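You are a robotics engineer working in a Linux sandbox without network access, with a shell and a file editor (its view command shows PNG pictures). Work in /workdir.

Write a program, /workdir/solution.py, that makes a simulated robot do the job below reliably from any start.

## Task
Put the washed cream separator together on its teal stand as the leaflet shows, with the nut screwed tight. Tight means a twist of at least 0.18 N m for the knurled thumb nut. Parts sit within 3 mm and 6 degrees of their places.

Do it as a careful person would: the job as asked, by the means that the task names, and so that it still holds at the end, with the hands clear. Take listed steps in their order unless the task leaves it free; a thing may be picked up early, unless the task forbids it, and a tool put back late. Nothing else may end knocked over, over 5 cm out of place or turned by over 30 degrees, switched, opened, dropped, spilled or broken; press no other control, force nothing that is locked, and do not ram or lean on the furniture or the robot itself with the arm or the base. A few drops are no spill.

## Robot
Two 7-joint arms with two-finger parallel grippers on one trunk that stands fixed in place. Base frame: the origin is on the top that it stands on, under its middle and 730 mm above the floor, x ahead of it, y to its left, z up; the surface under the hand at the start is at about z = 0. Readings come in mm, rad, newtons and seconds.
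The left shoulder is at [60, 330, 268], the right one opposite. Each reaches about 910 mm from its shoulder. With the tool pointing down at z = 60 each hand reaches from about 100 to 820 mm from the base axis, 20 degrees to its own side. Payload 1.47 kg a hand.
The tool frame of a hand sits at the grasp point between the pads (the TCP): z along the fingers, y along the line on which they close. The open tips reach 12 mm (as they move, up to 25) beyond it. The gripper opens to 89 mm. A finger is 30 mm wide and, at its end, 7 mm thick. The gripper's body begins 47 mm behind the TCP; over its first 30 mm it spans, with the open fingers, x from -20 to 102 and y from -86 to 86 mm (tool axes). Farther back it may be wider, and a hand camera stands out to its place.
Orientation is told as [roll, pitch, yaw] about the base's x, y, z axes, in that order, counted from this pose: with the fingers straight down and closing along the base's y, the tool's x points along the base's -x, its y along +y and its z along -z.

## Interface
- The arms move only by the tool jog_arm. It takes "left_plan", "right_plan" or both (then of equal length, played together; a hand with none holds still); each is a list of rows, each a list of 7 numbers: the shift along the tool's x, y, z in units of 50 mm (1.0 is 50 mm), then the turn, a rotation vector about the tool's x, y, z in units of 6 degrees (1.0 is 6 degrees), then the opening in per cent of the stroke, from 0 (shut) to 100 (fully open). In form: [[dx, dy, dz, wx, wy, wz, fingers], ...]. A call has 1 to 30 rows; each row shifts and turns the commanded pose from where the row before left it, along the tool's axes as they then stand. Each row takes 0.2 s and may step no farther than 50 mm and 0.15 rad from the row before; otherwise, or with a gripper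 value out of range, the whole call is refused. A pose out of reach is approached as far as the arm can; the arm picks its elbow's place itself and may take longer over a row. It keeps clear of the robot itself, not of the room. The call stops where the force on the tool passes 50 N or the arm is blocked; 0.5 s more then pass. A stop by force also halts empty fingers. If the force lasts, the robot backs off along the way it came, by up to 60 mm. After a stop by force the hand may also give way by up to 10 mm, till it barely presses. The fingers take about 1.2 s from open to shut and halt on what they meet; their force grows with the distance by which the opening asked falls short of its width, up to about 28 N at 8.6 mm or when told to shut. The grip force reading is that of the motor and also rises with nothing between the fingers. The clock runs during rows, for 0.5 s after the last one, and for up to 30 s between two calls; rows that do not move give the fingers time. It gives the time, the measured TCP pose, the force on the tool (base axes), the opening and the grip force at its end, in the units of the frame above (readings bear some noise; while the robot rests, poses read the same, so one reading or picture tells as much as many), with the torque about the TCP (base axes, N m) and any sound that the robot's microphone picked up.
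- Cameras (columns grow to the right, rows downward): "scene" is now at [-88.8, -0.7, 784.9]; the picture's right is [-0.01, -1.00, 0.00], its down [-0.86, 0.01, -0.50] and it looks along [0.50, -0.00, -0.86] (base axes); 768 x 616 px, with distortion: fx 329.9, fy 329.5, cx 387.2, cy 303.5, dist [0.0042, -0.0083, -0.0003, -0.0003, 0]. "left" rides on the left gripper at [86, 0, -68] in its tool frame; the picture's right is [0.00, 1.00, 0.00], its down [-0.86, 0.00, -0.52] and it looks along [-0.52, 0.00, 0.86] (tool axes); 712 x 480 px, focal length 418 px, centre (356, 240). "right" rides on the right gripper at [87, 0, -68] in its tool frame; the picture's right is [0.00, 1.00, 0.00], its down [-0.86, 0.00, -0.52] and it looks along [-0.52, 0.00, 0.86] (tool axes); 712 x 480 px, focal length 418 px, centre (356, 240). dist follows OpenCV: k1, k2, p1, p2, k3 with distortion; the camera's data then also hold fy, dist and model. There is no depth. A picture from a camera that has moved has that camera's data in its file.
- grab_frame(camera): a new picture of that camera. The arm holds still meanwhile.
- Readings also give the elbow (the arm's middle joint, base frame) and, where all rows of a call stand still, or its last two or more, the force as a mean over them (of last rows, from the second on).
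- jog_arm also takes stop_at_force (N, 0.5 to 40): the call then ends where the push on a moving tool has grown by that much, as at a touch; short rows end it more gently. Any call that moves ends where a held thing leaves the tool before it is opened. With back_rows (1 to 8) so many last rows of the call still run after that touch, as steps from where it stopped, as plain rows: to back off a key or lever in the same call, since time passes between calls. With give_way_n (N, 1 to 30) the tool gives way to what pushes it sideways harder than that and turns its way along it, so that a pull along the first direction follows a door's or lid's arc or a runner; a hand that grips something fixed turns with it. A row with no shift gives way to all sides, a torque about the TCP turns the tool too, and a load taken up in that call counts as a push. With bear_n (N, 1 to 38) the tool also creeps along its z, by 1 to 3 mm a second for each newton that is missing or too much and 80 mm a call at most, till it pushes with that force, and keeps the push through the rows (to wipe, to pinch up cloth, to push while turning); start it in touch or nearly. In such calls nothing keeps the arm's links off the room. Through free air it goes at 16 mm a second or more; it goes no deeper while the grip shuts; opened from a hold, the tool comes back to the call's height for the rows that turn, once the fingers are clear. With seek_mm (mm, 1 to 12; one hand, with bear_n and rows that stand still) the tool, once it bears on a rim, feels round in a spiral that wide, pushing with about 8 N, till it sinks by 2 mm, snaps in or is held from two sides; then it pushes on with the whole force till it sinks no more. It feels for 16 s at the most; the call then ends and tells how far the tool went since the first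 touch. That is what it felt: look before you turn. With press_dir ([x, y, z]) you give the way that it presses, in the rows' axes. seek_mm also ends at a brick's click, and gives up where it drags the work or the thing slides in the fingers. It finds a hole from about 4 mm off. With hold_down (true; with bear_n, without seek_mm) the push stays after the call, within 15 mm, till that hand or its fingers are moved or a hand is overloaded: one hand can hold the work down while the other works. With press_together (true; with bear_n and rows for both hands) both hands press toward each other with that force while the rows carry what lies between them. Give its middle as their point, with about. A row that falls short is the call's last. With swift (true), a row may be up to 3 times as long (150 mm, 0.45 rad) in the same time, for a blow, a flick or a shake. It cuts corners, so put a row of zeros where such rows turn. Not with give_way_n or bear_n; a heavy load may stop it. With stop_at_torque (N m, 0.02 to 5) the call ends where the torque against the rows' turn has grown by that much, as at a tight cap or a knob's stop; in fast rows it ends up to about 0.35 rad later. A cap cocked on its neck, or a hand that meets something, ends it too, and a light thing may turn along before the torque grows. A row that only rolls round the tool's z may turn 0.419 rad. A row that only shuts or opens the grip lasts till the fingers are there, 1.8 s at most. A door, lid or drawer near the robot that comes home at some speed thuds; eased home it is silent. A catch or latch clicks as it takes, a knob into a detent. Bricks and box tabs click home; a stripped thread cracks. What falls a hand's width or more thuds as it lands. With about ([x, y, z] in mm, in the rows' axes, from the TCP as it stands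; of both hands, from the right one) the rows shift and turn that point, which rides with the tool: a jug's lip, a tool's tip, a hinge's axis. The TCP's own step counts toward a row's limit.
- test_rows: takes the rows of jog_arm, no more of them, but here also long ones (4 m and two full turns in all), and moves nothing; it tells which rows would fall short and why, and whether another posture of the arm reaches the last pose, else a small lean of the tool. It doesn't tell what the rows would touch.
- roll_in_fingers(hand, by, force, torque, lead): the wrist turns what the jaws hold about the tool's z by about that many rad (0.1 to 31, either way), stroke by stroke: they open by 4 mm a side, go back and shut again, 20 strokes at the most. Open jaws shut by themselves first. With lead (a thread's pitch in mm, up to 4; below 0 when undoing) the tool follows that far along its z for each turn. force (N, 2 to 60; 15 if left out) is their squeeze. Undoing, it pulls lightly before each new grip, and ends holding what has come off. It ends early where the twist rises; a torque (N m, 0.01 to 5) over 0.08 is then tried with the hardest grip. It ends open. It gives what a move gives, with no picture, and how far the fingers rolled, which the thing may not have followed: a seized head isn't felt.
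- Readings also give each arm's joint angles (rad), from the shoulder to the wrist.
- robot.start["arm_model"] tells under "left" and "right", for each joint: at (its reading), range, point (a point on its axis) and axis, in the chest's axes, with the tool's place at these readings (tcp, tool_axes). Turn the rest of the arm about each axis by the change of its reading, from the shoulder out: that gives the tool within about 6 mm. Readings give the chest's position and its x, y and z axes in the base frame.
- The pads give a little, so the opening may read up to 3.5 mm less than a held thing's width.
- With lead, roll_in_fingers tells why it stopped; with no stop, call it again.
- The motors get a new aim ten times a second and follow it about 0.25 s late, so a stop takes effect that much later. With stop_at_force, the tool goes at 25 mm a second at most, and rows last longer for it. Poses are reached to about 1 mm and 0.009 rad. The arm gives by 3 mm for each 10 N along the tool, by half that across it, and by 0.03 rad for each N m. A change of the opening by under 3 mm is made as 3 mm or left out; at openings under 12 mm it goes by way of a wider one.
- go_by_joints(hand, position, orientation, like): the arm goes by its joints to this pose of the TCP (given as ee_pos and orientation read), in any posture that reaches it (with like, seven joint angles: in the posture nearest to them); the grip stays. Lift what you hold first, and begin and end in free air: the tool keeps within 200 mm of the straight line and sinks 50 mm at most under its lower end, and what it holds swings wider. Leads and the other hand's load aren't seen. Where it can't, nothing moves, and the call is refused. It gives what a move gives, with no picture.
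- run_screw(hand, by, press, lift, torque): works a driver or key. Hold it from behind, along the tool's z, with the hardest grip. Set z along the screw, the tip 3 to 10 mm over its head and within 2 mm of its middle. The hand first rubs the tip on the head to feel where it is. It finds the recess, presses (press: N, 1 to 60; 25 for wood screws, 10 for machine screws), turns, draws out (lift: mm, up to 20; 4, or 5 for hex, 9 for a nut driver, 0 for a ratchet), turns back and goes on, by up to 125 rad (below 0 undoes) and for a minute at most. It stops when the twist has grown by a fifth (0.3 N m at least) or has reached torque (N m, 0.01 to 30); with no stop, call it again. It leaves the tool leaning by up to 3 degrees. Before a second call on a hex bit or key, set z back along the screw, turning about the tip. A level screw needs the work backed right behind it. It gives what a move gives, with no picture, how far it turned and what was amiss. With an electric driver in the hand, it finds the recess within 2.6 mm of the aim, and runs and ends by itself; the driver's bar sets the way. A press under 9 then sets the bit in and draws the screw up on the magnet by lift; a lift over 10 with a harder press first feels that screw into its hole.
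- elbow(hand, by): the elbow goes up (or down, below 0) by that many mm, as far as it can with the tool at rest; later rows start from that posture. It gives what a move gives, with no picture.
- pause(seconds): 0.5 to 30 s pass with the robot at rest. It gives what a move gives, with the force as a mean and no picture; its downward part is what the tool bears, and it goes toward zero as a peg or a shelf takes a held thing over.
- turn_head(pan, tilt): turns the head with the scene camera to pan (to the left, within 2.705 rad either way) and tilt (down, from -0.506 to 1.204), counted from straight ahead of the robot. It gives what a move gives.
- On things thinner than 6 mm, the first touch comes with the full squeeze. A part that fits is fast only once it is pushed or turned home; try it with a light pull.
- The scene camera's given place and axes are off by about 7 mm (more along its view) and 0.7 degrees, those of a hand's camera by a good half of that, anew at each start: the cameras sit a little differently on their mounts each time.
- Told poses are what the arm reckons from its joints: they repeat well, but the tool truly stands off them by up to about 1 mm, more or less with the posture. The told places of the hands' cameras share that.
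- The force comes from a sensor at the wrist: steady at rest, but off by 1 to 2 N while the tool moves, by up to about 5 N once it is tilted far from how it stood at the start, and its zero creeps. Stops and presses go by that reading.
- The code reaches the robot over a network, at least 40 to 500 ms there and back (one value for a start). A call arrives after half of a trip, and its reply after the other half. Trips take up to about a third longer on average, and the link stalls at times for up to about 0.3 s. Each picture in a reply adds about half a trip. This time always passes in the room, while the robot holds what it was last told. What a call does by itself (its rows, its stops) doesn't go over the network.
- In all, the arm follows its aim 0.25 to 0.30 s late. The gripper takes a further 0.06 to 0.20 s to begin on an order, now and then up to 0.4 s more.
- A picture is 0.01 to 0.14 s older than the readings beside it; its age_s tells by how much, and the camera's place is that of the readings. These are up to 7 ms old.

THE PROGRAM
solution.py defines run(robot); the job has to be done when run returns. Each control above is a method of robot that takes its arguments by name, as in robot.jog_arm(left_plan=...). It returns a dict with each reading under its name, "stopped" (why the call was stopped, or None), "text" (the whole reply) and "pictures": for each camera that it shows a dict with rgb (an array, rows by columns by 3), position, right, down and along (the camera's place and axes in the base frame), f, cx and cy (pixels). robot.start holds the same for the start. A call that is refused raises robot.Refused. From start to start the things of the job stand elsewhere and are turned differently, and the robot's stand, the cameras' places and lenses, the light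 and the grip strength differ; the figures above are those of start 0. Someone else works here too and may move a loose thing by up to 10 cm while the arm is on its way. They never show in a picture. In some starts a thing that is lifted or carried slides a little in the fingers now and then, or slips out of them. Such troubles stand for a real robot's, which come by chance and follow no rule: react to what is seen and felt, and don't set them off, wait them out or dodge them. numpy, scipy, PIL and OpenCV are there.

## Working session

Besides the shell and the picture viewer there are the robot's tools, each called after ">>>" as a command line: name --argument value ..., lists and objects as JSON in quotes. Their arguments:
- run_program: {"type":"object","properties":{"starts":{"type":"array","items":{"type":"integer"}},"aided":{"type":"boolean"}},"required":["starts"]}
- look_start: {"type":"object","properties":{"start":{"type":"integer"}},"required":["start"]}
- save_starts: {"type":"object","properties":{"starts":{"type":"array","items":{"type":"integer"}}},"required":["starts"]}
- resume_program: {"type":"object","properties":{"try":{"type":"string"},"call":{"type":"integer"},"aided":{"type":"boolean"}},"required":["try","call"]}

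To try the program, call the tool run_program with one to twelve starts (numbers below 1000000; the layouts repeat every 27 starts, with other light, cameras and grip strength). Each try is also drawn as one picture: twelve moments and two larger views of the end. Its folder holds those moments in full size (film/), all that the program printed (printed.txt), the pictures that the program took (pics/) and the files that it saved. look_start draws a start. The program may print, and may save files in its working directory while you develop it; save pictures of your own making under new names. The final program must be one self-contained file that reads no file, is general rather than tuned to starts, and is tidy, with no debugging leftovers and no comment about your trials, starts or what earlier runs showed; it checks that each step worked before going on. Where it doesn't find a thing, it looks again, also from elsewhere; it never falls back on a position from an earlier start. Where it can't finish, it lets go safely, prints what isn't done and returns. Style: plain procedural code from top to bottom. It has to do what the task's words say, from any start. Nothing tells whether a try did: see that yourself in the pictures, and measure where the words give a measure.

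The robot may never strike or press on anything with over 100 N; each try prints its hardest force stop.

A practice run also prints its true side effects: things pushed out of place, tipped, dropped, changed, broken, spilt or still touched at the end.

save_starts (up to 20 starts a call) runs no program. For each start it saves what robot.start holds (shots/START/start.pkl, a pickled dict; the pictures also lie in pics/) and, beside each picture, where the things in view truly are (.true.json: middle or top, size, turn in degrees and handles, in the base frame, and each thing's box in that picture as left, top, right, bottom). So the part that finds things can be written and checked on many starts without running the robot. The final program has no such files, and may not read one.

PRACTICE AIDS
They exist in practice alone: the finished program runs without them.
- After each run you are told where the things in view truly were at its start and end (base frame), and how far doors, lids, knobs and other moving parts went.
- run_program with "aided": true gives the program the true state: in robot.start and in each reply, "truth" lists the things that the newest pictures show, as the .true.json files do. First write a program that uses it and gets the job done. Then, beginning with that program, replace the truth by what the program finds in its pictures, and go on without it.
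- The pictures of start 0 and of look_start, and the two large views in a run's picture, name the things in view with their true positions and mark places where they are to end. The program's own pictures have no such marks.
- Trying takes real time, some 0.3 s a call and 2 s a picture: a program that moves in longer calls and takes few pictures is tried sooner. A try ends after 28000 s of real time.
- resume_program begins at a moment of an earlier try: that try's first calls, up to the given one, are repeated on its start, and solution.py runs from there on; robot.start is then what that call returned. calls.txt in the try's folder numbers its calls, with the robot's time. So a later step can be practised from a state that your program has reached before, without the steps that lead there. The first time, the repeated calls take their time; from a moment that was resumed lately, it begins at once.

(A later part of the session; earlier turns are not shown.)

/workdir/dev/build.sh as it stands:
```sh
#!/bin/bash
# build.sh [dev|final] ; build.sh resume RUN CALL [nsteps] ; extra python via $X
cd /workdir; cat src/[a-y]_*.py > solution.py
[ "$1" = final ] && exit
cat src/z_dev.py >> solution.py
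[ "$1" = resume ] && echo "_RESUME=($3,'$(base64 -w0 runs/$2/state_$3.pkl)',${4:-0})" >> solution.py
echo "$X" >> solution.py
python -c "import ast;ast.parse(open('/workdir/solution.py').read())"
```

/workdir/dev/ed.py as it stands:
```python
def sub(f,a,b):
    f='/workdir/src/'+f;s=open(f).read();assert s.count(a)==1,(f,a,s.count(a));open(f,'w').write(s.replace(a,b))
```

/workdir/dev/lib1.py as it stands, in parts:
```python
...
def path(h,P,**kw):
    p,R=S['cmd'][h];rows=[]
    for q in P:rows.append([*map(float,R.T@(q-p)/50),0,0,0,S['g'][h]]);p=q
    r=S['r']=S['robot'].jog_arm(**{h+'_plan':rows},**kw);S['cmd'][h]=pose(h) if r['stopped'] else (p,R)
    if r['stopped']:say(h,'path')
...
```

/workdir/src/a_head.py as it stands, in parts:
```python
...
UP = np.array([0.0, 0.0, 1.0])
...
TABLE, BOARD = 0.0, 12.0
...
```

>>> run_program --starts '[108,109,110,111,112,113,114,115,116,117,118,119]' --aided true

```text
start 108: the program crashed; ended at 10 s after 5 calls; force stops 0; side effects: none; picture: runs/058_start108/film.png
truly, at the start (base frame, mm): separator stand middle [419.0, -65.0, 96.0], turned 137.0 degrees; rubber bowl seal middle [631.0, -57.0, 28.0], turned 137.0 degrees; milk distributor middle [695.0, -117.0, 35.0], turned 137.0 degrees; cone disc middle [760.0, -177.0, 36.0], turned 137.0 degrees; cone disc middle [824.0, -237.0, 36.0], turned 137.0 degrees; cone disc middle [559.0, -134.0, 36.0], turned 137.0 degrees; cone disc middle [624.0, -194.0, 36.0], turned 137.0 degrees; cone disc middle [688.0, -254.0, 36.0], turned 137.0 degrees; cone disc middle [488.0, -211.0, 36.0], turned 137.0 degrees; cone disc middle [552.0, -271.0, 36.0], turned 137.0 degrees; cone disc middle [617.0, -331.0, 36.0], turned 137.0 degrees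; brass parting disc middle [681.0, -391.0, 44.0], turned 137.0 degrees; bowl hood middle [753.0, -314.0, 45.0], turned 137.0 degrees; skim milk pan middle [246.0, 21.0, 41.0], turned -43.0 degrees; cream pan middle [358.0, 122.0, 30.0], turned -23.0 degrees; float chamber middle [236.0, 311.0, 32.0], turned 137.0 degrees
truly, at the end (base frame, mm): separator stand middle [419.0, -65.0, 96.0], turned 137.0 degrees; rubber bowl seal middle [631.0, -57.0, 28.0], turned 137.0 degrees; milk distributor middle [695.0, -117.0, 35.0], turned 137.0 degrees; cone disc middle [760.0, -177.0, 36.0], turned 137.0 degrees; cone disc middle [824.0, -237.0, 36.0], turned 137.0 degrees; cone disc middle [559.0, -134.0, 36.0], turned 137.0 degrees; cone disc middle [624.0, -194.0, 36.0], turned 137.0 degrees; cone disc middle [688.0, -254.0, 36.0], turned 137.0 degrees; cone disc middle [488.0, -211.0, 36.0], turned 137.0 degrees; cone disc middle [552.0, -271.0, 36.0], turned 137.0 degrees; cone disc middle [617.0, -331.0, 36.0], turned 137.0 degrees; brass parting disc middle [681.0, -391.0, 44.0], turned 137.0 degrees; bowl hood middle [753.0, -314.0, 45.0], turned 137.0 degrees; skim milk pan middle [246.0, 21.0, 41.0], turned -43.0 degrees; cream pan middle [358.0, 122.0, 30.0], turned -23.0 degrees; float chamber middle [236.0, 311.0, 32.0], turned 137.0 degrees
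Traceback (most recent call last):
  File "solution.py", line 1351, in run
    if 'arm_model' in robot.start and not _RESUME:_run(robot)
                                                  ~~~~^^^^^^^
  File "solution.py", line 1278, in run
    assemble()
    ~~~~~~~~^^
  File "solution.py", line 1264, in assemble
    spot_stand()
    ~~~~~~~~~~^^
  File "solution.py", line 1326, in g
    r=fn(*a,**kw);_log(k,n,*show(a,r));return r
  File "solution.py", line 570, in spot_stand
    found = sightings([look("scene")], state["stack"], BOARD, (450, 0), 480, step=4)
  File "solution.py", line 422, in sightings
    near = pixels_of(view, stances[0][0] + tiles[:, None] + shifts[::30])[1].any(1)
                           ~~~~~~~^^^
TypeError: 'float' object is not subscriptable

start 109: the program crashed; ended at 11 s after 6 calls; force stops 0; side effects: none; picture: runs/058_start109/film.png
truly, at the start (base frame, mm): separator stand middle [424.0, -71.0, 96.0], turned 135.0 degrees; rubber bowl seal middle [636.0, -70.0, 28.0], turned 135.0 degrees; milk distributor middle [699.0, -133.0, 35.0], turned 135.0 degrees; cone disc middle [761.0, -195.0, 36.0], turned 135.0 degrees; cone disc middle [823.0, -257.0, 36.0], turned 135.0 degrees; cone disc middle [562.0, -145.0, 36.0], turned 135.0 degrees; cone disc middle [624.0, -207.0, 36.0], turned 135.0 degrees; cone disc middle [687.0, -269.0, 36.0], turned 135.0 degrees; cone disc middle [488.0, -219.0, 36.0], turned 135.0 degrees; cone disc middle [550.0, -281.0, 36.0], turned 135.0 degrees; cone disc middle [612.0, -343.0, 36.0], turned 135.0 degrees; brass parting disc middle [675.0, -406.0, 44.0], turned 135.0 degrees; bowl hood middle [749.0, -331.0, 45.0], turned 135.0 degrees; skim milk pan middle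 [255.0, 21.0, 41.0], turned -45.0 degrees; cream pan middle [370.0, 118.0, 30.0], turned -25.0 degrees; float chamber middle [254.0, 311.0, 32.0], turned 135.0 degrees
truly, at the end (base frame, mm): separator stand middle [424.0, -71.0, 96.0], turned 135.0 degrees; rubber bowl seal middle [636.0, -70.0, 28.0], turned 135.0 degrees; milk distributor middle [699.0, -133.0, 35.0], turned 135.0 degrees; cone disc middle [761.0, -195.0, 36.0], turned 135.0 degrees; cone disc middle [823.0, -257.0, 36.0], turned 135.0 degrees; cone disc middle [562.0, -145.0, 36.0], turned 135.0 degrees; cone disc middle [624.0, -207.0, 36.0], turned 135.0 degrees; cone disc middle [687.0, -269.0, 36.0], turned 135.0 degrees; cone disc middle [488.0, -219.0, 36.0], turned 135.0 degrees; cone disc middle [550.0, -281.0, 36.0], turned 135.0 degrees; cone disc middle [612.0, -343.0, 36.0], turned 135.0 degrees; brass parting disc middle [675.0, -406.0, 44.0], turned 135.0 degrees; bowl hood middle [749.0, -331.0, 45.0], turned 135.0 degrees; skim milk pan middle [255.0, 21.0, 41.0], turned -45.0 degrees; cream pan middle [370.0, 118.0, 30.0], turned -25.0 degrees; float chamber middle [254.0, 311.0, 32.0], turned 135.0 degrees
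Traceback (most recent call last):
  File "solution.py", line 1351, in run
    if 'arm_model' in robot.start and not _RESUME:_run(robot)
                                                  ~~~~^^^^^^^
  File "solution.py", line 1278, in run
    assemble()
    ~~~~~~~~^^
  File "solution.py", line 1264, in assemble
    spot_stand()
    ~~~~~~~~~~^^
  File "solution.py", line 1326, in g
    r=fn(*a,**kw);_log(k,n,*show(a,r));return r
  File "solution.py", line 570, in spot_stand
    found = sightings([look("scene")], state["stack"], BOARD, (450, 0), 480, step=4)
  File "solution.py", line 422, in sightings
    near = pixels_of(view, stances[0][0] + tiles[:, None] + shifts[::30])[1].any(1)
                           ~~~~~~~^^^
TypeError: 'float' object is not subscriptable

start 110: the program crashed; ended at 10 s after 5 calls; force stops 0; side effects: none; picture: runs/058_start110/film.png
truly, at the start (base frame, mm): separator stand middle [440.0, -87.0, 96.0], turned 132.0 degrees; rubber bowl seal middle [652.0, -96.0, 28.0], turned 132.0 degrees; milk distributor middle [711.0, -161.0, 35.0], turned 132.0 degrees; cone disc middle [771.0, -226.0, 36.0], turned 132.0 degrees; cone disc middle [830.0, -291.0, 36.0], turned 132.0 degrees; cone disc middle [574.0, -167.0, 36.0], turned 132.0 degrees; cone disc middle [634.0, -232.0, 36.0], turned 132.0 degrees; cone disc middle [693.0, -297.0, 36.0], turned 132.0 degrees; cone disc middle [497.0, -238.0, 36.0], turned 132.0 degrees; cone disc middle [556.0, -303.0, 36.0], turned 132.0 degrees; cone disc middle [616.0, -368.0, 36.0], turned 132.0 degrees; brass parting disc middle [675.0, -433.0, 44.0], turned 132.0 degrees; bowl hood middle [753.0, -362.0, 45.0], turned 132.0 degrees; skim milk pan middle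 [275.0, 12.0, 41.0], turned -48.0 degrees; cream pan middle [395.0, 104.0, 30.0], turned -28.0 degrees; float chamber middle [287.0, 302.0, 32.0], turned 132.0 degrees
truly, at the end (base frame, mm): separator stand middle [440.0, -87.0, 96.0], turned 132.0 degrees; rubber bowl seal middle [652.0, -96.0, 28.0], turned 132.0 degrees; milk distributor middle [711.0, -161.0, 35.0], turned 132.0 degrees; cone disc middle [771.0, -226.0, 36.0], turned 132.0 degrees; cone disc middle [830.0, -291.0, 36.0], turned 132.0 degrees; cone disc middle [574.0, -167.0, 36.0], turned 132.0 degrees; cone disc middle [634.0, -232.0, 36.0], turned 132.0 degrees; cone disc middle [693.0, -297.0, 36.0], turned 132.0 degrees; cone disc middle [497.0, -238.0, 36.0], turned 132.0 degrees; cone disc middle [556.0, -303.0, 36.0], turned 132.0 degrees; cone disc middle [616.0, -368.0, 36.0], turned 132.0 degrees; brass parting disc middle [675.0, -433.0, 44.0], turned 132.0 degrees; bowl hood middle [753.0, -362.0, 45.0], turned 132.0 degrees; skim milk pan middle [275.0, 12.0, 41.0], turned -48.0 degrees; cream pan middle [395.0, 104.0, 30.0], turned -28.0 degrees; float chamber middle [287.0, 302.0, 32.0], turned 132.0 degrees
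Traceback (most recent call last):
  File "solution.py", line 1351, in run
    if 'arm_model' in robot.start and not _RESUME:_run(robot)
                                                  ~~~~^^^^^^^
  File "solution.py", line 1278, in run
    assemble()
    ~~~~~~~~^^
  File "solution.py", line 1264, in assemble
    spot_stand()
    ~~~~~~~~~~^^
  File "solution.py", line 1326, in g
    r=fn(*a,**kw);_log(k,n,*show(a,r));return r
  File "solution.py", line 570, in spot_stand
    found = sightings([look("scene")], state["stack"], BOARD, (450, 0), 480, step=4)
  File "solution.py", line 422, in sightings
    near = pixels_of(view, stances[0][0] + tiles[:, None] + shifts[::30])[1].any(1)
                           ~~~~~~~^^^
TypeError: 'float' object is not subscriptable

start 111: the program crashed; ended at 11 s after 6 calls; force stops 0; side effects: none; picture: runs/058_start111/film.png
truly, at the start (base frame, mm): separator stand middle [453.0, -80.0, 96.0], turned 135.0 degrees; rubber bowl seal middle [665.0, -82.0, 28.0], turned 135.0 degrees; milk distributor middle [727.0, -144.0, 35.0], turned 135.0 degrees; cone disc middle [789.0, -207.0, 36.0], turned 135.0 degrees; cone disc middle [851.0, -270.0, 36.0], turned 135.0 degrees; cone disc middle [591.0, -155.0, 36.0], turned 135.0 degrees; cone disc middle [652.0, -218.0, 36.0], turned 135.0 degrees; cone disc middle [714.0, -281.0, 36.0], turned 135.0 degrees; cone disc middle [516.0, -229.0, 36.0], turned 135.0 degrees; cone disc middle [578.0, -292.0, 36.0], turned 135.0 degrees; cone disc middle [639.0, -354.0, 36.0], turned 135.0 degrees; brass parting disc middle [701.0, -417.0, 44.0], turned 135.0 degrees; bowl hood middle [776.0, -343.0, 45.0], turned 135.0 degrees; skim milk pan middle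 [284.0, 13.0, 41.0], turned -45.0 degrees; cream pan middle [400.0, 109.0, 30.0], turned -25.0 degrees; float chamber middle [286.0, 303.0, 32.0], turned 135.0 degrees
truly, at the end (base frame, mm): separator stand middle [453.0, -80.0, 96.0], turned 135.0 degrees; rubber bowl seal middle [665.0, -82.0, 28.0], turned 135.0 degrees; milk distributor middle [727.0, -144.0, 35.0], turned 135.0 degrees; cone disc middle [789.0, -207.0, 36.0], turned 135.0 degrees; cone disc middle [851.0, -270.0, 36.0], turned 135.0 degrees; cone disc middle [591.0, -155.0, 36.0], turned 135.0 degrees; cone disc middle [652.0, -218.0, 36.0], turned 135.0 degrees; cone disc middle [714.0, -281.0, 36.0], turned 135.0 degrees; cone disc middle [516.0, -229.0, 36.0], turned 135.0 degrees; cone disc middle [578.0, -292.0, 36.0], turned 135.0 degrees; cone disc middle [639.0, -354.0, 36.0], turned 135.0 degrees; brass parting disc middle [701.0, -417.0, 44.0], turned 135.0 degrees; bowl hood middle [776.0, -343.0, 45.0], turned 135.0 degrees; skim milk pan middle [284.0, 13.0, 41.0], turned -45.0 degrees; cream pan middle [400.0, 109.0, 30.0], turned -25.0 degrees; float chamber middle [286.0, 303.0, 32.0], turned 135.0 degrees
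Traceback (most recent call last):
  File "solution.py", line 1351, in run
    if 'arm_model' in robot.start and not _RESUME:_run(robot)
                                                  ~~~~^^^^^^^
  File "solution.py", line 1278, in run
    assemble()
    ~~~~~~~~^^
  File "solution.py", line 1264, in assemble
    spot_stand()
    ~~~~~~~~~~^^
  File "solution.py", line 1326, in g
    r=fn(*a,**kw);_log(k,n,*show(a,r));return r
  File "solution.py", line 570, in spot_stand
    found = sightings([look("scene")], state["stack"], BOARD, (450, 0), 480, step=4)
  File "solution.py", line 422, in sightings
    near = pixels_of(view, stances[0][0] + tiles[:, None] + shifts[::30])[1].any(1)
                           ~~~~~~~^^^
TypeError: 'float' object is not subscriptable

start 112: the program crashed; ended at 11 s after 6 calls; force stops 0; side effects: none; picture: runs/058_start112/film.png
truly, at the start (base frame, mm): separator stand middle [432.0, -62.0, 96.0], turned 137.0 degrees; rubber bowl seal middle [644.0, -56.0, 28.0], turned 137.0 degrees; milk distributor middle [708.0, -117.0, 35.0], turned 137.0 degrees; cone disc middle [772.0, -177.0, 36.0], turned 137.0 degrees; cone disc middle [836.0, -237.0, 36.0], turned 137.0 degrees; cone disc middle [571.0, -133.0, 36.0], turned 137.0 degrees; cone disc middle [636.0, -193.0, 36.0], turned 137.0 degrees; cone disc middle [700.0, -253.0, 36.0], turned 137.0 degrees; cone disc middle [499.0, -209.0, 36.0], turned 137.0 degrees; cone disc middle [563.0, -269.0, 36.0], turned 137.0 degrees; cone disc middle [627.0, -330.0, 36.0], turned 137.0 degrees; brass parting disc middle [691.0, -390.0, 44.0], turned 137.0 degrees; bowl hood middle [764.0, -314.0, 45.0], turned 137.0 degrees; skim milk pan middle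 [259.0, 24.0, 41.0], turned -43.0 degrees; cream pan middle [372.0, 125.0, 30.0], turned -23.0 degrees; float chamber middle [251.0, 314.0, 32.0], turned 137.0 degrees
truly, at the end (base frame, mm): separator stand middle [432.0, -62.0, 96.0], turned 137.0 degrees; rubber bowl seal middle [644.0, -56.0, 28.0], turned 137.0 degrees; milk distributor middle [708.0, -117.0, 35.0], turned 137.0 degrees; cone disc middle [772.0, -177.0, 36.0], turned 137.0 degrees; cone disc middle [836.0, -237.0, 36.0], turned 137.0 degrees; cone disc middle [571.0, -133.0, 36.0], turned 137.0 degrees; cone disc middle [636.0, -193.0, 36.0], turned 137.0 degrees; cone disc middle [700.0, -253.0, 36.0], turned 137.0 degrees; cone disc middle [499.0, -209.0, 36.0], turned 137.0 degrees; cone disc middle [563.0, -269.0, 36.0], turned 137.0 degrees; cone disc middle [627.0, -330.0, 36.0], turned 137.0 degrees; brass parting disc middle [691.0, -390.0, 44.0], turned 137.0 degrees; bowl hood middle [764.0, -314.0, 45.0], turned 137.0 degrees; skim milk pan middle [259.0, 24.0, 41.0], turned -43.0 degrees; cream pan middle [372.0, 125.0, 30.0], turned -23.0 degrees; float chamber middle [251.0, 314.0, 32.0], turned 137.0 degrees
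Traceback (most recent call last):
  File "solution.py", line 1351, in run
    if 'arm_model' in robot.start and not _RESUME:_run(robot)
                                                  ~~~~^^^^^^^
  File "solution.py", line 1278, in run
    assemble()
    ~~~~~~~~^^
  File "solution.py", line 1264, in assemble
    spot_stand()
    ~~~~~~~~~~^^
  File "solution.py", line 1326, in g
    r=fn(*a,**kw);_log(k,n,*show(a,r));return r
  File "solution.py", line 570, in spot_stand
    found = sightings([look("scene")], state["stack"], BOARD, (450, 0), 480, step=4)
  File "solution.py", line 422, in sightings
    near = pixels_of(view, stances[0][0] + tiles[:, None] + shifts[::30])[1].any(1)
                           ~~~~~~~^^^
TypeError: 'float' object is not subscriptable

start 113: the program crashed; ended at 11 s after 6 calls; force stops 0; side effects: none; picture: runs/058_start113/film.png
truly, at the start (base frame, mm): separator stand middle [431.0, -61.0, 96.0], turned 135.0 degrees; rubber bowl seal middle [644.0, -61.0, 28.0], turned 135.0 degrees; milk distributor middle [706.0, -123.0, 35.0], turned 135.0 degrees; cone disc middle [768.0, -185.0, 36.0], turned 135.0 degrees; cone disc middle [831.0, -247.0, 36.0], turned 135.0 degrees; cone disc middle [569.0, -135.0, 36.0], turned 135.0 degrees; cone disc middle [632.0, -197.0, 36.0], turned 135.0 degrees; cone disc middle [694.0, -259.0, 36.0], turned 135.0 degrees; cone disc middle [495.0, -210.0, 36.0], turned 135.0 degrees; cone disc middle [558.0, -272.0, 36.0], turned 135.0 degrees; cone disc middle [620.0, -334.0, 36.0], turned 135.0 degrees; brass parting disc middle [683.0, -396.0, 44.0], turned 135.0 degrees; bowl hood middle [757.0, -321.0, 45.0], turned 135.0 degrees; skim milk pan middle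 [262.0, 30.0, 41.0], turned -45.0 degrees; cream pan middle [377.0, 127.0, 30.0], turned -25.0 degrees; float chamber middle [261.0, 320.0, 32.0], turned 135.0 degrees
truly, at the end (base frame, mm): separator stand middle [431.0, -61.0, 96.0], turned 135.0 degrees; rubber bowl seal middle [644.0, -61.0, 28.0], turned 135.0 degrees; milk distributor middle [706.0, -123.0, 35.0], turned 135.0 degrees; cone disc middle [768.0, -185.0, 36.0], turned 135.0 degrees; cone disc middle [831.0, -247.0, 36.0], turned 135.0 degrees; cone disc middle [569.0, -135.0, 36.0], turned 135.0 degrees; cone disc middle [632.0, -197.0, 36.0], turned 135.0 degrees; cone disc middle [694.0, -259.0, 36.0], turned 135.0 degrees; cone disc middle [495.0, -210.0, 36.0], turned 135.0 degrees; cone disc middle [558.0, -272.0, 36.0], turned 135.0 degrees; cone disc middle [620.0, -334.0, 36.0], turned 135.0 degrees; brass parting disc middle [683.0, -396.0, 44.0], turned 135.0 degrees; bowl hood middle [757.0, -321.0, 45.0], turned 135.0 degrees; skim milk pan middle [262.0, 30.0, 41.0], turned -45.0 degrees; cream pan middle [377.0, 127.0, 30.0], turned -25.0 degrees; float chamber middle [261.0, 320.0, 32.0], turned 135.0 degrees
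Traceback (most recent call last):
  File "solution.py", line 1351, in run
    if 'arm_model' in robot.start and not _RESUME:_run(robot)
                                                  ~~~~^^^^^^^
  File "solution.py", line 1278, in run
    assemble()
    ~~~~~~~~^^
  File "solution.py", line 1264, in assemble
    spot_stand()
    ~~~~~~~~~~^^
  File "solution.py", line 1326, in g
    r=fn(*a,**kw);_log(k,n,*show(a,r));return r
  File "solution.py", line 570, in spot_stand
    found = sightings([look("scene")], state["stack"], BOARD, (450, 0), 480, step=4)
  File "solution.py", line 422, in sightings
    near = pixels_of(view, stances[0][0] + tiles[:, None] + shifts[::30])[1].any(1)
                           ~~~~~~~^^^
TypeError: 'float' object is not subscriptable

start 114: the program crashed; ended at 9 s after 4 calls; force stops 0; side effects: none; picture: runs/058_start114/film.png
truly, at the start (base frame, mm): separator stand middle [456.0, -94.0, 96.0], turned 134.0 degrees; rubber bowl seal middle [668.0, -99.0, 28.0], turned 134.0 degrees; milk distributor middle [729.0, -162.0, 35.0], turned 134.0 degrees; cone disc middle [790.0, -226.0, 36.0], turned 134.0 degrees; cone disc middle [851.0, -289.0, 36.0], turned 134.0 degrees; cone disc middle [592.0, -171.0, 36.0], turned 134.0 degrees; cone disc middle [653.0, -235.0, 36.0], turned 134.0 degrees; cone disc middle [714.0, -298.0, 36.0], turned 134.0 degrees; cone disc middle [516.0, -244.0, 36.0], turned 134.0 degrees; cone disc middle [577.0, -308.0, 36.0], turned 134.0 degrees; cone disc middle [638.0, -371.0, 36.0], turned 134.0 degrees; brass parting disc middle [699.0, -435.0, 44.0], turned 134.0 degrees; bowl hood middle [775.0, -362.0, 45.0], turned 134.0 degrees; skim milk pan middle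 [288.0, 1.0, 41.0], turned -46.0 degrees; cream pan middle [406.0, 96.0, 30.0], turned -26.0 degrees; float chamber middle [294.0, 291.0, 32.0], turned 134.0 degrees
truly, at the end (base frame, mm): separator stand middle [456.0, -94.0, 96.0], turned 134.0 degrees; rubber bowl seal middle [668.0, -99.0, 28.0], turned 134.0 degrees; milk distributor middle [729.0, -162.0, 35.0], turned 134.0 degrees; cone disc middle [790.0, -226.0, 36.0], turned 134.0 degrees; cone disc middle [851.0, -289.0, 36.0], turned 134.0 degrees; cone disc middle [592.0, -171.0, 36.0], turned 134.0 degrees; cone disc middle [653.0, -235.0, 36.0], turned 134.0 degrees; cone disc middle [714.0, -298.0, 36.0], turned 134.0 degrees; cone disc middle [516.0, -244.0, 36.0], turned 134.0 degrees; cone disc middle [577.0, -308.0, 36.0], turned 134.0 degrees; cone disc middle [638.0, -371.0, 36.0], turned 134.0 degrees; brass parting disc middle [699.0, -435.0, 44.0], turned 134.0 degrees; bowl hood middle [775.0, -362.0, 45.0], turned 134.0 degrees; skim milk pan middle [288.0, 1.0, 41.0], turned -46.0 degrees; cream pan middle [406.0, 96.0, 30.0], turned -26.0 degrees; float chamber middle [294.0, 291.0, 32.0], turned 134.0 degrees
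Traceback (most recent call last):
  File "solution.py", line 1351, in run
    if 'arm_model' in robot.start and not _RESUME:_run(robot)
                                                  ~~~~^^^^^^^
  File "solution.py", line 1278, in run
    assemble()
    ~~~~~~~~^^
  File "solution.py", line 1264, in assemble
    spot_stand()
    ~~~~~~~~~~^^
  File "solution.py", line 1326, in g
    r=fn(*a,**kw);_log(k,n,*show(a,r));return r
  File "solution.py", line 570, in spot_stand
    found = sightings([look("scene")], state["stack"], BOARD, (450, 0), 480, step=4)
  File "solution.py", line 422, in sightings
    near = pixels_of(view, stances[0][0] + tiles[:, None] + shifts[::30])[1].any(1)
                           ~~~~~~~^^^
TypeError: 'float' object is not subscriptable

start 115: the program crashed; ended at 11 s after 5 calls; force stops 0; side effects: none; picture: runs/058_start115/film.png
truly, at the start (base frame, mm): separator stand middle [424.0, -72.0, 96.0], turned 133.0 degrees; rubber bowl seal middle [636.0, -79.0, 28.0], turned 133.0 degrees; milk distributor middle [696.0, -143.0, 35.0], turned 133.0 degrees; cone disc middle [757.0, -207.0, 36.0], turned 133.0 degrees; cone disc middle [817.0, -272.0, 36.0], turned 133.0 degrees; cone disc middle [560.0, -150.0, 36.0], turned 133.0 degrees; cone disc middle [620.0, -215.0, 36.0], turned 133.0 degrees; cone disc middle [680.0, -279.0, 36.0], turned 133.0 degrees; cone disc middle [483.0, -222.0, 36.0], turned 133.0 degrees; cone disc middle [543.0, -286.0, 36.0], turned 133.0 degrees; cone disc middle [603.0, -351.0, 36.0], turned 133.0 degrees; brass parting disc middle [663.0, -415.0, 44.0], turned 133.0 degrees; bowl hood middle [740.0, -343.0, 45.0], turned 133.0 degrees; skim milk pan middle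 [258.0, 26.0, 41.0], turned -47.0 degrees; cream pan middle [377.0, 119.0, 30.0], turned -27.0 degrees; float chamber middle [268.0, 316.0, 32.0], turned 133.0 degrees
truly, at the end (base frame, mm): separator stand middle [424.0, -72.0, 96.0], turned 133.0 degrees; rubber bowl seal middle [636.0, -79.0, 28.0], turned 133.0 degrees; milk distributor middle [696.0, -143.0, 35.0], turned 133.0 degrees; cone disc middle [757.0, -207.0, 36.0], turned 133.0 degrees; cone disc middle [817.0, -272.0, 36.0], turned 133.0 degrees; cone disc middle [560.0, -150.0, 36.0], turned 133.0 degrees; cone disc middle [620.0, -215.0, 36.0], turned 133.0 degrees; cone disc middle [680.0, -279.0, 36.0], turned 133.0 degrees; cone disc middle [483.0, -222.0, 36.0], turned 133.0 degrees; cone disc middle [543.0, -286.0, 36.0], turned 133.0 degrees; cone disc middle [603.0, -351.0, 36.0], turned 133.0 degrees; brass parting disc middle [663.0, -415.0, 44.0], turned 133.0 degrees; bowl hood middle [740.0, -343.0, 45.0], turned 133.0 degrees; skim milk pan middle [258.0, 26.0, 41.0], turned -47.0 degrees; cream pan middle [377.0, 119.0, 30.0], turned -27.0 degrees; float chamber middle [268.0, 316.0, 32.0], turned 133.0 degrees
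Traceback (most recent call last):
  File "solution.py", line 1351, in run
    if 'arm_model' in robot.start and not _RESUME:_run(robot)
                                                  ~~~~^^^^^^^
  File "solution.py", line 1278, in run
    assemble()
    ~~~~~~~~^^
  File "solution.py", line 1264, in assemble
    spot_stand()
    ~~~~~~~~~~^^
  File "solution.py", line 1326, in g
    r=fn(*a,**kw);_log(k,n,*show(a,r));return r
  File "solution.py", line 570, in spot_stand
    found = sightings([look("scene")], state["stack"], BOARD, (450, 0), 480, step=4)
  File "solution.py", line 422, in sightings
    near = pixels_of(view, stances[0][0] + tiles[:, None] + shifts[::30])[1].any(1)
                           ~~~~~~~^^^
TypeError: 'float' object is not subscriptable

start 116: the program crashed; ended at 11 s after 6 calls; force stops 0; side effects: none; picture: runs/058_start116/film.png
truly, at the start (base frame, mm): separator stand middle [419.0, -61.0, 96.0], turned 134.0 degrees; rubber bowl seal middle [632.0, -67.0, 28.0], turned 134.0 degrees; milk distributor middle [692.0, -130.0, 35.0], turned 134.0 degrees; cone disc middle [753.0, -194.0, 36.0], turned 134.0 degrees; cone disc middle [813.0, -258.0, 36.0], turned 134.0 degrees; cone disc middle [555.0, -139.0, 36.0], turned 134.0 degrees; cone disc middle [616.0, -203.0, 36.0], turned 134.0 degrees; cone disc middle [677.0, -266.0, 36.0], turned 134.0 degrees; cone disc middle [479.0, -211.0, 36.0], turned 134.0 degrees; cone disc middle [540.0, -275.0, 36.0], turned 134.0 degrees; cone disc middle [600.0, -339.0, 36.0], turned 134.0 degrees; brass parting disc middle [661.0, -403.0, 44.0], turned 134.0 degrees; bowl hood middle [737.0, -330.0, 45.0], turned 134.0 degrees; skim milk pan middle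 [252.0, 35.0, 41.0], turned -46.0 degrees; cream pan middle [370.0, 129.0, 30.0], turned -26.0 degrees; float chamber middle [260.0, 325.0, 32.0], turned 134.0 degrees
truly, at the end (base frame, mm): separator stand middle [419.0, -61.0, 96.0], turned 134.0 degrees; rubber bowl seal middle [632.0, -67.0, 28.0], turned 134.0 degrees; milk distributor middle [692.0, -130.0, 35.0], turned 134.0 degrees; cone disc middle [753.0, -194.0, 36.0], turned 134.0 degrees; cone disc middle [813.0, -258.0, 36.0], turned 134.0 degrees; cone disc middle [555.0, -139.0, 36.0], turned 134.0 degrees; cone disc middle [616.0, -203.0, 36.0], turned 134.0 degrees; cone disc middle [677.0, -266.0, 36.0], turned 134.0 degrees; cone disc middle [479.0, -211.0, 36.0], turned 134.0 degrees; cone disc middle [540.0, -275.0, 36.0], turned 134.0 degrees; cone disc middle [600.0, -339.0, 36.0], turned 134.0 degrees; brass parting disc middle [661.0, -403.0, 44.0], turned 134.0 degrees; bowl hood middle [737.0, -330.0, 45.0], turned 134.0 degrees; skim milk pan middle [252.0, 35.0, 41.0], turned -46.0 degrees; cream pan middle [370.0, 129.0, 30.0], turned -26.0 degrees; float chamber middle [260.0, 325.0, 32.0], turned 134.0 degrees
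Traceback (most recent call last):
  File "solution.py", line 1351, in run
    if 'arm_model' in robot.start and not _RESUME:_run(robot)
                                                  ~~~~^^^^^^^
  File "solution.py", line 1278, in run
    assemble()
    ~~~~~~~~^^
  File "solution.py", line 1264, in assemble
    spot_stand()
    ~~~~~~~~~~^^
  File "solution.py", line 1326, in g
    r=fn(*a,**kw);_log(k,n,*show(a,r));return r
  File "solution.py", line 570, in spot_stand
    found = sightings([look("scene")], state["stack"], BOARD, (450, 0), 480, step=4)
  File "solution.py", line 422, in sightings
    near = pixels_of(view, stances[0][0] + tiles[:, None] + shifts[::30])[1].any(1)
                           ~~~~~~~^^^
TypeError: 'float' object is not subscriptable

start 117: the program crashed; ended at 11 s after 6 calls; force stops 0; side effects: none; picture: runs/058_start117/film.png
truly, at the start (base frame, mm): separator stand middle [444.0, -75.0, 96.0], turned 136.0 degrees; rubber bowl seal middle [656.0, -72.0, 28.0], turned 136.0 degrees; milk distributor middle [719.0, -133.0, 35.0], turned 136.0 degrees; cone disc middle [782.0, -194.0, 36.0], turned 136.0 degrees; cone disc middle [846.0, -256.0, 36.0], turned 136.0 degrees; cone disc middle [583.0, -147.0, 36.0], turned 136.0 degrees; cone disc middle [646.0, -208.0, 36.0], turned 136.0 degrees; cone disc middle [709.0, -270.0, 36.0], turned 136.0 degrees; cone disc middle [510.0, -222.0, 36.0], turned 136.0 degrees; cone disc middle [573.0, -284.0, 36.0], turned 136.0 degrees; cone disc middle [636.0, -345.0, 36.0], turned 136.0 degrees; brass parting disc middle [699.0, -406.0, 44.0], turned 136.0 degrees; bowl hood middle [772.0, -331.0, 45.0], turned 136.0 degrees; skim milk pan middle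 [273.0, 14.0, 41.0], turned -44.0 degrees; cream pan middle [387.0, 113.0, 30.0], turned -24.0 degrees; float chamber middle [269.0, 304.0, 32.0], turned 136.0 degrees
truly, at the end (base frame, mm): separator stand middle [444.0, -75.0, 96.0], turned 136.0 degrees; rubber bowl seal middle [656.0, -72.0, 28.0], turned 136.0 degrees; milk distributor middle [719.0, -133.0, 35.0], turned 136.0 degrees; cone disc middle [782.0, -194.0, 36.0], turned 136.0 degrees; cone disc middle [846.0, -256.0, 36.0], turned 136.0 degrees; cone disc middle [583.0, -147.0, 36.0], turned 136.0 degrees; cone disc middle [646.0, -208.0, 36.0], turned 136.0 degrees; cone disc middle [709.0, -270.0, 36.0], turned 136.0 degrees; cone disc middle [510.0, -222.0, 36.0], turned 136.0 degrees; cone disc middle [573.0, -284.0, 36.0], turned 136.0 degrees; cone disc middle [636.0, -345.0, 36.0], turned 136.0 degrees; brass parting disc middle [699.0, -406.0, 44.0], turned 136.0 degrees; bowl hood middle [772.0, -331.0, 45.0], turned 136.0 degrees; skim milk pan middle [273.0, 14.0, 41.0], turned -44.0 degrees; cream pan middle [387.0, 113.0, 30.0], turned -24.0 degrees; float chamber middle [269.0, 304.0, 32.0], turned 136.0 degrees
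Traceback (most recent call last):
  File "solution.py", line 1351, in run
    if 'arm_model' in robot.start and not _RESUME:_run(robot)
                                                  ~~~~^^^^^^^
  File "solution.py", line 1278, in run
    assemble()
    ~~~~~~~~^^
  File "solution.py", line 1264, in assemble
    spot_stand()
    ~~~~~~~~~~^^
  File "solution.py", line 1326, in g
    r=fn(*a,**kw);_log(k,n,*show(a,r));return r
  File "solution.py", line 570, in spot_stand
    found = sightings([look("scene")], state["stack"], BOARD, (450, 0), 480, step=4)
  File "solution.py", line 422, in sightings
    near = pixels_of(view, stances[0][0] + tiles[:, None] + shifts[::30])[1].any(1)
                           ~~~~~~~^^^
TypeError: 'float' object is not subscriptable

start 118: the program crashed; ended at 13 s after 6 calls; force stops 0; side effects: none; picture: runs/058_start118/film.png
truly, at the start (base frame, mm): separator stand middle [428.0, -51.0, 96.0], turned 135.0 degrees; rubber bowl seal middle [640.0, -50.0, 28.0], turned 135.0 degrees; milk distributor middle [702.0, -112.0, 35.0], turned 135.0 degrees; cone disc middle [765.0, -173.0, 36.0], turned 135.0 degrees; cone disc middle [828.0, -235.0, 36.0], turned 135.0 degrees; cone disc middle [566.0, -125.0, 36.0], turned 135.0 degrees; cone disc middle [629.0, -186.0, 36.0], turned 135.0 degrees; cone disc middle [691.0, -248.0, 36.0], turned 135.0 degrees; cone disc middle [492.0, -199.0, 36.0], turned 135.0 degrees; cone disc middle [555.0, -261.0, 36.0], turned 135.0 degrees; cone disc middle [618.0, -323.0, 36.0], turned 135.0 degrees; brass parting disc middle [680.0, -385.0, 44.0], turned 135.0 degrees; bowl hood middle [754.0, -310.0, 45.0], turned 135.0 degrees; skim milk pan middle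 [257.0, 39.0, 41.0], turned -45.0 degrees; cream pan middle [372.0, 137.0, 30.0], turned -25.0 degrees; float chamber middle [255.0, 329.0, 32.0], turned 135.0 degrees
truly, at the end (base frame, mm): separator stand middle [428.0, -51.0, 96.0], turned 135.0 degrees; rubber bowl seal middle [640.0, -50.0, 28.0], turned 135.0 degrees; milk distributor middle [702.0, -112.0, 35.0], turned 135.0 degrees; cone disc middle [765.0, -173.0, 36.0], turned 135.0 degrees; cone disc middle [828.0, -235.0, 36.0], turned 135.0 degrees; cone disc middle [566.0, -125.0, 36.0], turned 135.0 degrees; cone disc middle [629.0, -186.0, 36.0], turned 135.0 degrees; cone disc middle [691.0, -248.0, 36.0], turned 135.0 degrees; cone disc middle [492.0, -199.0, 36.0], turned 135.0 degrees; cone disc middle [555.0, -261.0, 36.0], turned 135.0 degrees; cone disc middle [618.0, -323.0, 36.0], turned 135.0 degrees; brass parting disc middle [680.0, -385.0, 44.0], turned 135.0 degrees; bowl hood middle [754.0, -310.0, 45.0], turned 135.0 degrees; skim milk pan middle [257.0, 39.0, 41.0], turned -45.0 degrees; cream pan middle [372.0, 137.0, 30.0], turned -25.0 degrees; float chamber middle [255.0, 329.0, 32.0], turned 135.0 degrees
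Traceback (most recent call last):
  File "solution.py", line 1351, in run
    if 'arm_model' in robot.start and not _RESUME:_run(robot)
                                                  ~~~~^^^^^^^
  File "solution.py", line 1278, in run
    assemble()
    ~~~~~~~~^^
  File "solution.py", line 1264, in assemble
    spot_stand()
    ~~~~~~~~~~^^
  File "solution.py", line 1326, in g
    r=fn(*a,**kw);_log(k,n,*show(a,r));return r
  File "solution.py", line 570, in spot_stand
    found = sightings([look("scene")], state["stack"], BOARD, (450, 0), 480, step=4)
  File "solution.py", line 422, in sightings
    near = pixels_of(view, stances[0][0] + tiles[:, None] + shifts[::30])[1].any(1)
                           ~~~~~~~^^^
TypeError: 'float' object is not subscriptable

start 119: the program crashed; ended at 10 s after 6 calls; force stops 0; side effects: none; picture: runs/058_start119/film.png
truly, at the start (base frame, mm): separator stand middle [456.0, -80.0, 96.0], turned 135.0 degrees; rubber bowl seal middle [669.0, -81.0, 28.0], turned 135.0 degrees; milk distributor middle [730.0, -144.0, 35.0], turned 135.0 degrees; cone disc middle [792.0, -206.0, 36.0], turned 135.0 degrees; cone disc middle [854.0, -269.0, 36.0], turned 135.0 degrees; cone disc middle [594.0, -155.0, 36.0], turned 135.0 degrees; cone disc middle [656.0, -217.0, 36.0], turned 135.0 degrees; cone disc middle [718.0, -280.0, 36.0], turned 135.0 degrees; cone disc middle [519.0, -229.0, 36.0], turned 135.0 degrees; cone disc middle [581.0, -291.0, 36.0], turned 135.0 degrees; cone disc middle [643.0, -354.0, 36.0], turned 135.0 degrees; brass parting disc middle [705.0, -416.0, 44.0], turned 135.0 degrees; bowl hood middle [780.0, -342.0, 45.0], turned 135.0 degrees; skim milk pan middle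 [287.0, 13.0, 41.0], turned -45.0 degrees; cream pan middle [403.0, 109.0, 30.0], turned -25.0 degrees; float chamber middle [289.0, 303.0, 32.0], turned 135.0 degrees
truly, at the end (base frame, mm): separator stand middle [456.0, -80.0, 96.0], turned 135.0 degrees; rubber bowl seal middle [669.0, -81.0, 28.0], turned 135.0 degrees; milk distributor middle [730.0, -144.0, 35.0], turned 135.0 degrees; cone disc middle [792.0, -206.0, 36.0], turned 135.0 degrees; cone disc middle [854.0, -269.0, 36.0], turned 135.0 degrees; cone disc middle [594.0, -155.0, 36.0], turned 135.0 degrees; cone disc middle [656.0, -217.0, 36.0], turned 135.0 degrees; cone disc middle [718.0, -280.0, 36.0], turned 135.0 degrees; cone disc middle [519.0, -229.0, 36.0], turned 135.0 degrees; cone disc middle [581.0, -291.0, 36.0], turned 135.0 degrees; cone disc middle [643.0, -354.0, 36.0], turned 135.0 degrees; brass parting disc middle [705.0, -416.0, 44.0], turned 135.0 degrees; bowl hood middle [780.0, -342.0, 45.0], turned 135.0 degrees; skim milk pan middle [287.0, 13.0, 41.0], turned -45.0 degrees; cream pan middle [403.0, 109.0, 30.0], turned -25.0 degrees; float chamber middle [289.0, 303.0, 32.0], turned 135.0 degrees
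Traceback (most recent call last):
  File "solution.py", line 1351, in run
    if 'arm_model' in robot.start and not _RESUME:_run(robot)
                                                  ~~~~^^^^^^^
  File "solution.py", line 1278, in run
    assemble()
    ~~~~~~~~^^
  File "solution.py", line 1264, in assemble
    spot_stand()
    ~~~~~~~~~~^^
  File "solution.py", line 1326, in g
    r=fn(*a,**kw);_log(k,n,*show(a,r));return r
  File "solution.py", line 570, in spot_stand
    found = sightings([look("scene")], state["stack"], BOARD, (450, 0), 480, step=4)
  File "solution.py", line 422, in sightings
    near = pixels_of(view, stances[0][0] + tiles[:, None] + shifts[::30])[1].any(1)
                           ~~~~~~~^^^
TypeError: 'float' object is not subscriptable
```

```bash
cd /workdir && rm -rf runs/058_* && cat > dev/t.py <<'E'
import sys;sys.path.insert(0,'dev')
from ed import sub
sub('e_find.py','state["stack"], BOARD, (450, 0)','state["stack"], [(BOARD * UP, np.eye(3))], (450, 0)')
E
python dev/t.py; grep -n 'sightings(' src/*.py | cut -c1-150; dev/build.sh; rm -rf dev/src_bak5; cp -r src dev/src_bak5
```

```text
src/c_vision.py:252:def sightings(views, model, stances, middle, reach, step):
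src/e_find.py:19:        found = sightings([look("scene")], state["stack"], [(BOARD * UP, np.eye(3))], (450, 0), 480, step=4)
src/e_find.py:127:            places = sightings(views, body, [(rest * UP, np.eye(3))], middle, reach, step)
src/e_find.py:188:            for _, pose in sightings([view], body, stances, state["stand"][0], 525, 3.5)[:6]]
```

>>> run_program --starts '[108]' --aided true

```text
start 108: the program ran to its end; ended at 1005 s after 478 calls; force stops 0; side effects: none; picture: runs/059_start108/film.png
truly, at the start (base frame, mm): separator stand middle [419.0, -65.0, 96.0], turned 137.0 degrees; rubber bowl seal middle [631.0, -57.0, 28.0], turned 137.0 degrees; milk distributor middle [695.0, -117.0, 35.0], turned 137.0 degrees; cone disc middle [760.0, -177.0, 36.0], turned 137.0 degrees; cone disc middle [824.0, -237.0, 36.0], turned 137.0 degrees; cone disc middle [559.0, -134.0, 36.0], turned 137.0 degrees; cone disc middle [624.0, -194.0, 36.0], turned 137.0 degrees; cone disc middle [688.0, -254.0, 36.0], turned 137.0 degrees; cone disc middle [488.0, -211.0, 36.0], turned 137.0 degrees; cone disc middle [552.0, -271.0, 36.0], turned 137.0 degrees; cone disc middle [617.0, -331.0, 36.0], turned 137.0 degrees; brass parting disc middle [681.0, -391.0, 44.0], turned 137.0 degrees; bowl hood middle [753.0, -314.0, 45.0], turned 137.0 degrees; skim milk pan middle [246.0, 21.0, 41.0], turned -43.0 degrees; cream pan middle [358.0, 122.0, 30.0], turned -23.0 degrees; float chamber middle [236.0, 311.0, 32.0], turned 137.0 degrees
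truly, at the end (base frame, mm): separator stand middle [419.0, -65.0, 96.0], turned 137.0 degrees; skim milk pan middle [449.0, -70.0, 125.0], turned -9.0 degrees; cream pan middle [406.0, -38.0, 166.0], turned 116.0 degrees; float chamber middle [419.0, -65.0, 198.0], turned 137.0 degrees; milk tank middle [420.0, -65.0, 253.0], turned 137.0 degrees; tank stopper middle [409.0, -56.0, 268.0], turned 139.0 degrees; separator leaflet middle [385.0, -478.0, 133.0], turned 147.0 degrees
The separator is together and the nut is tight.
```

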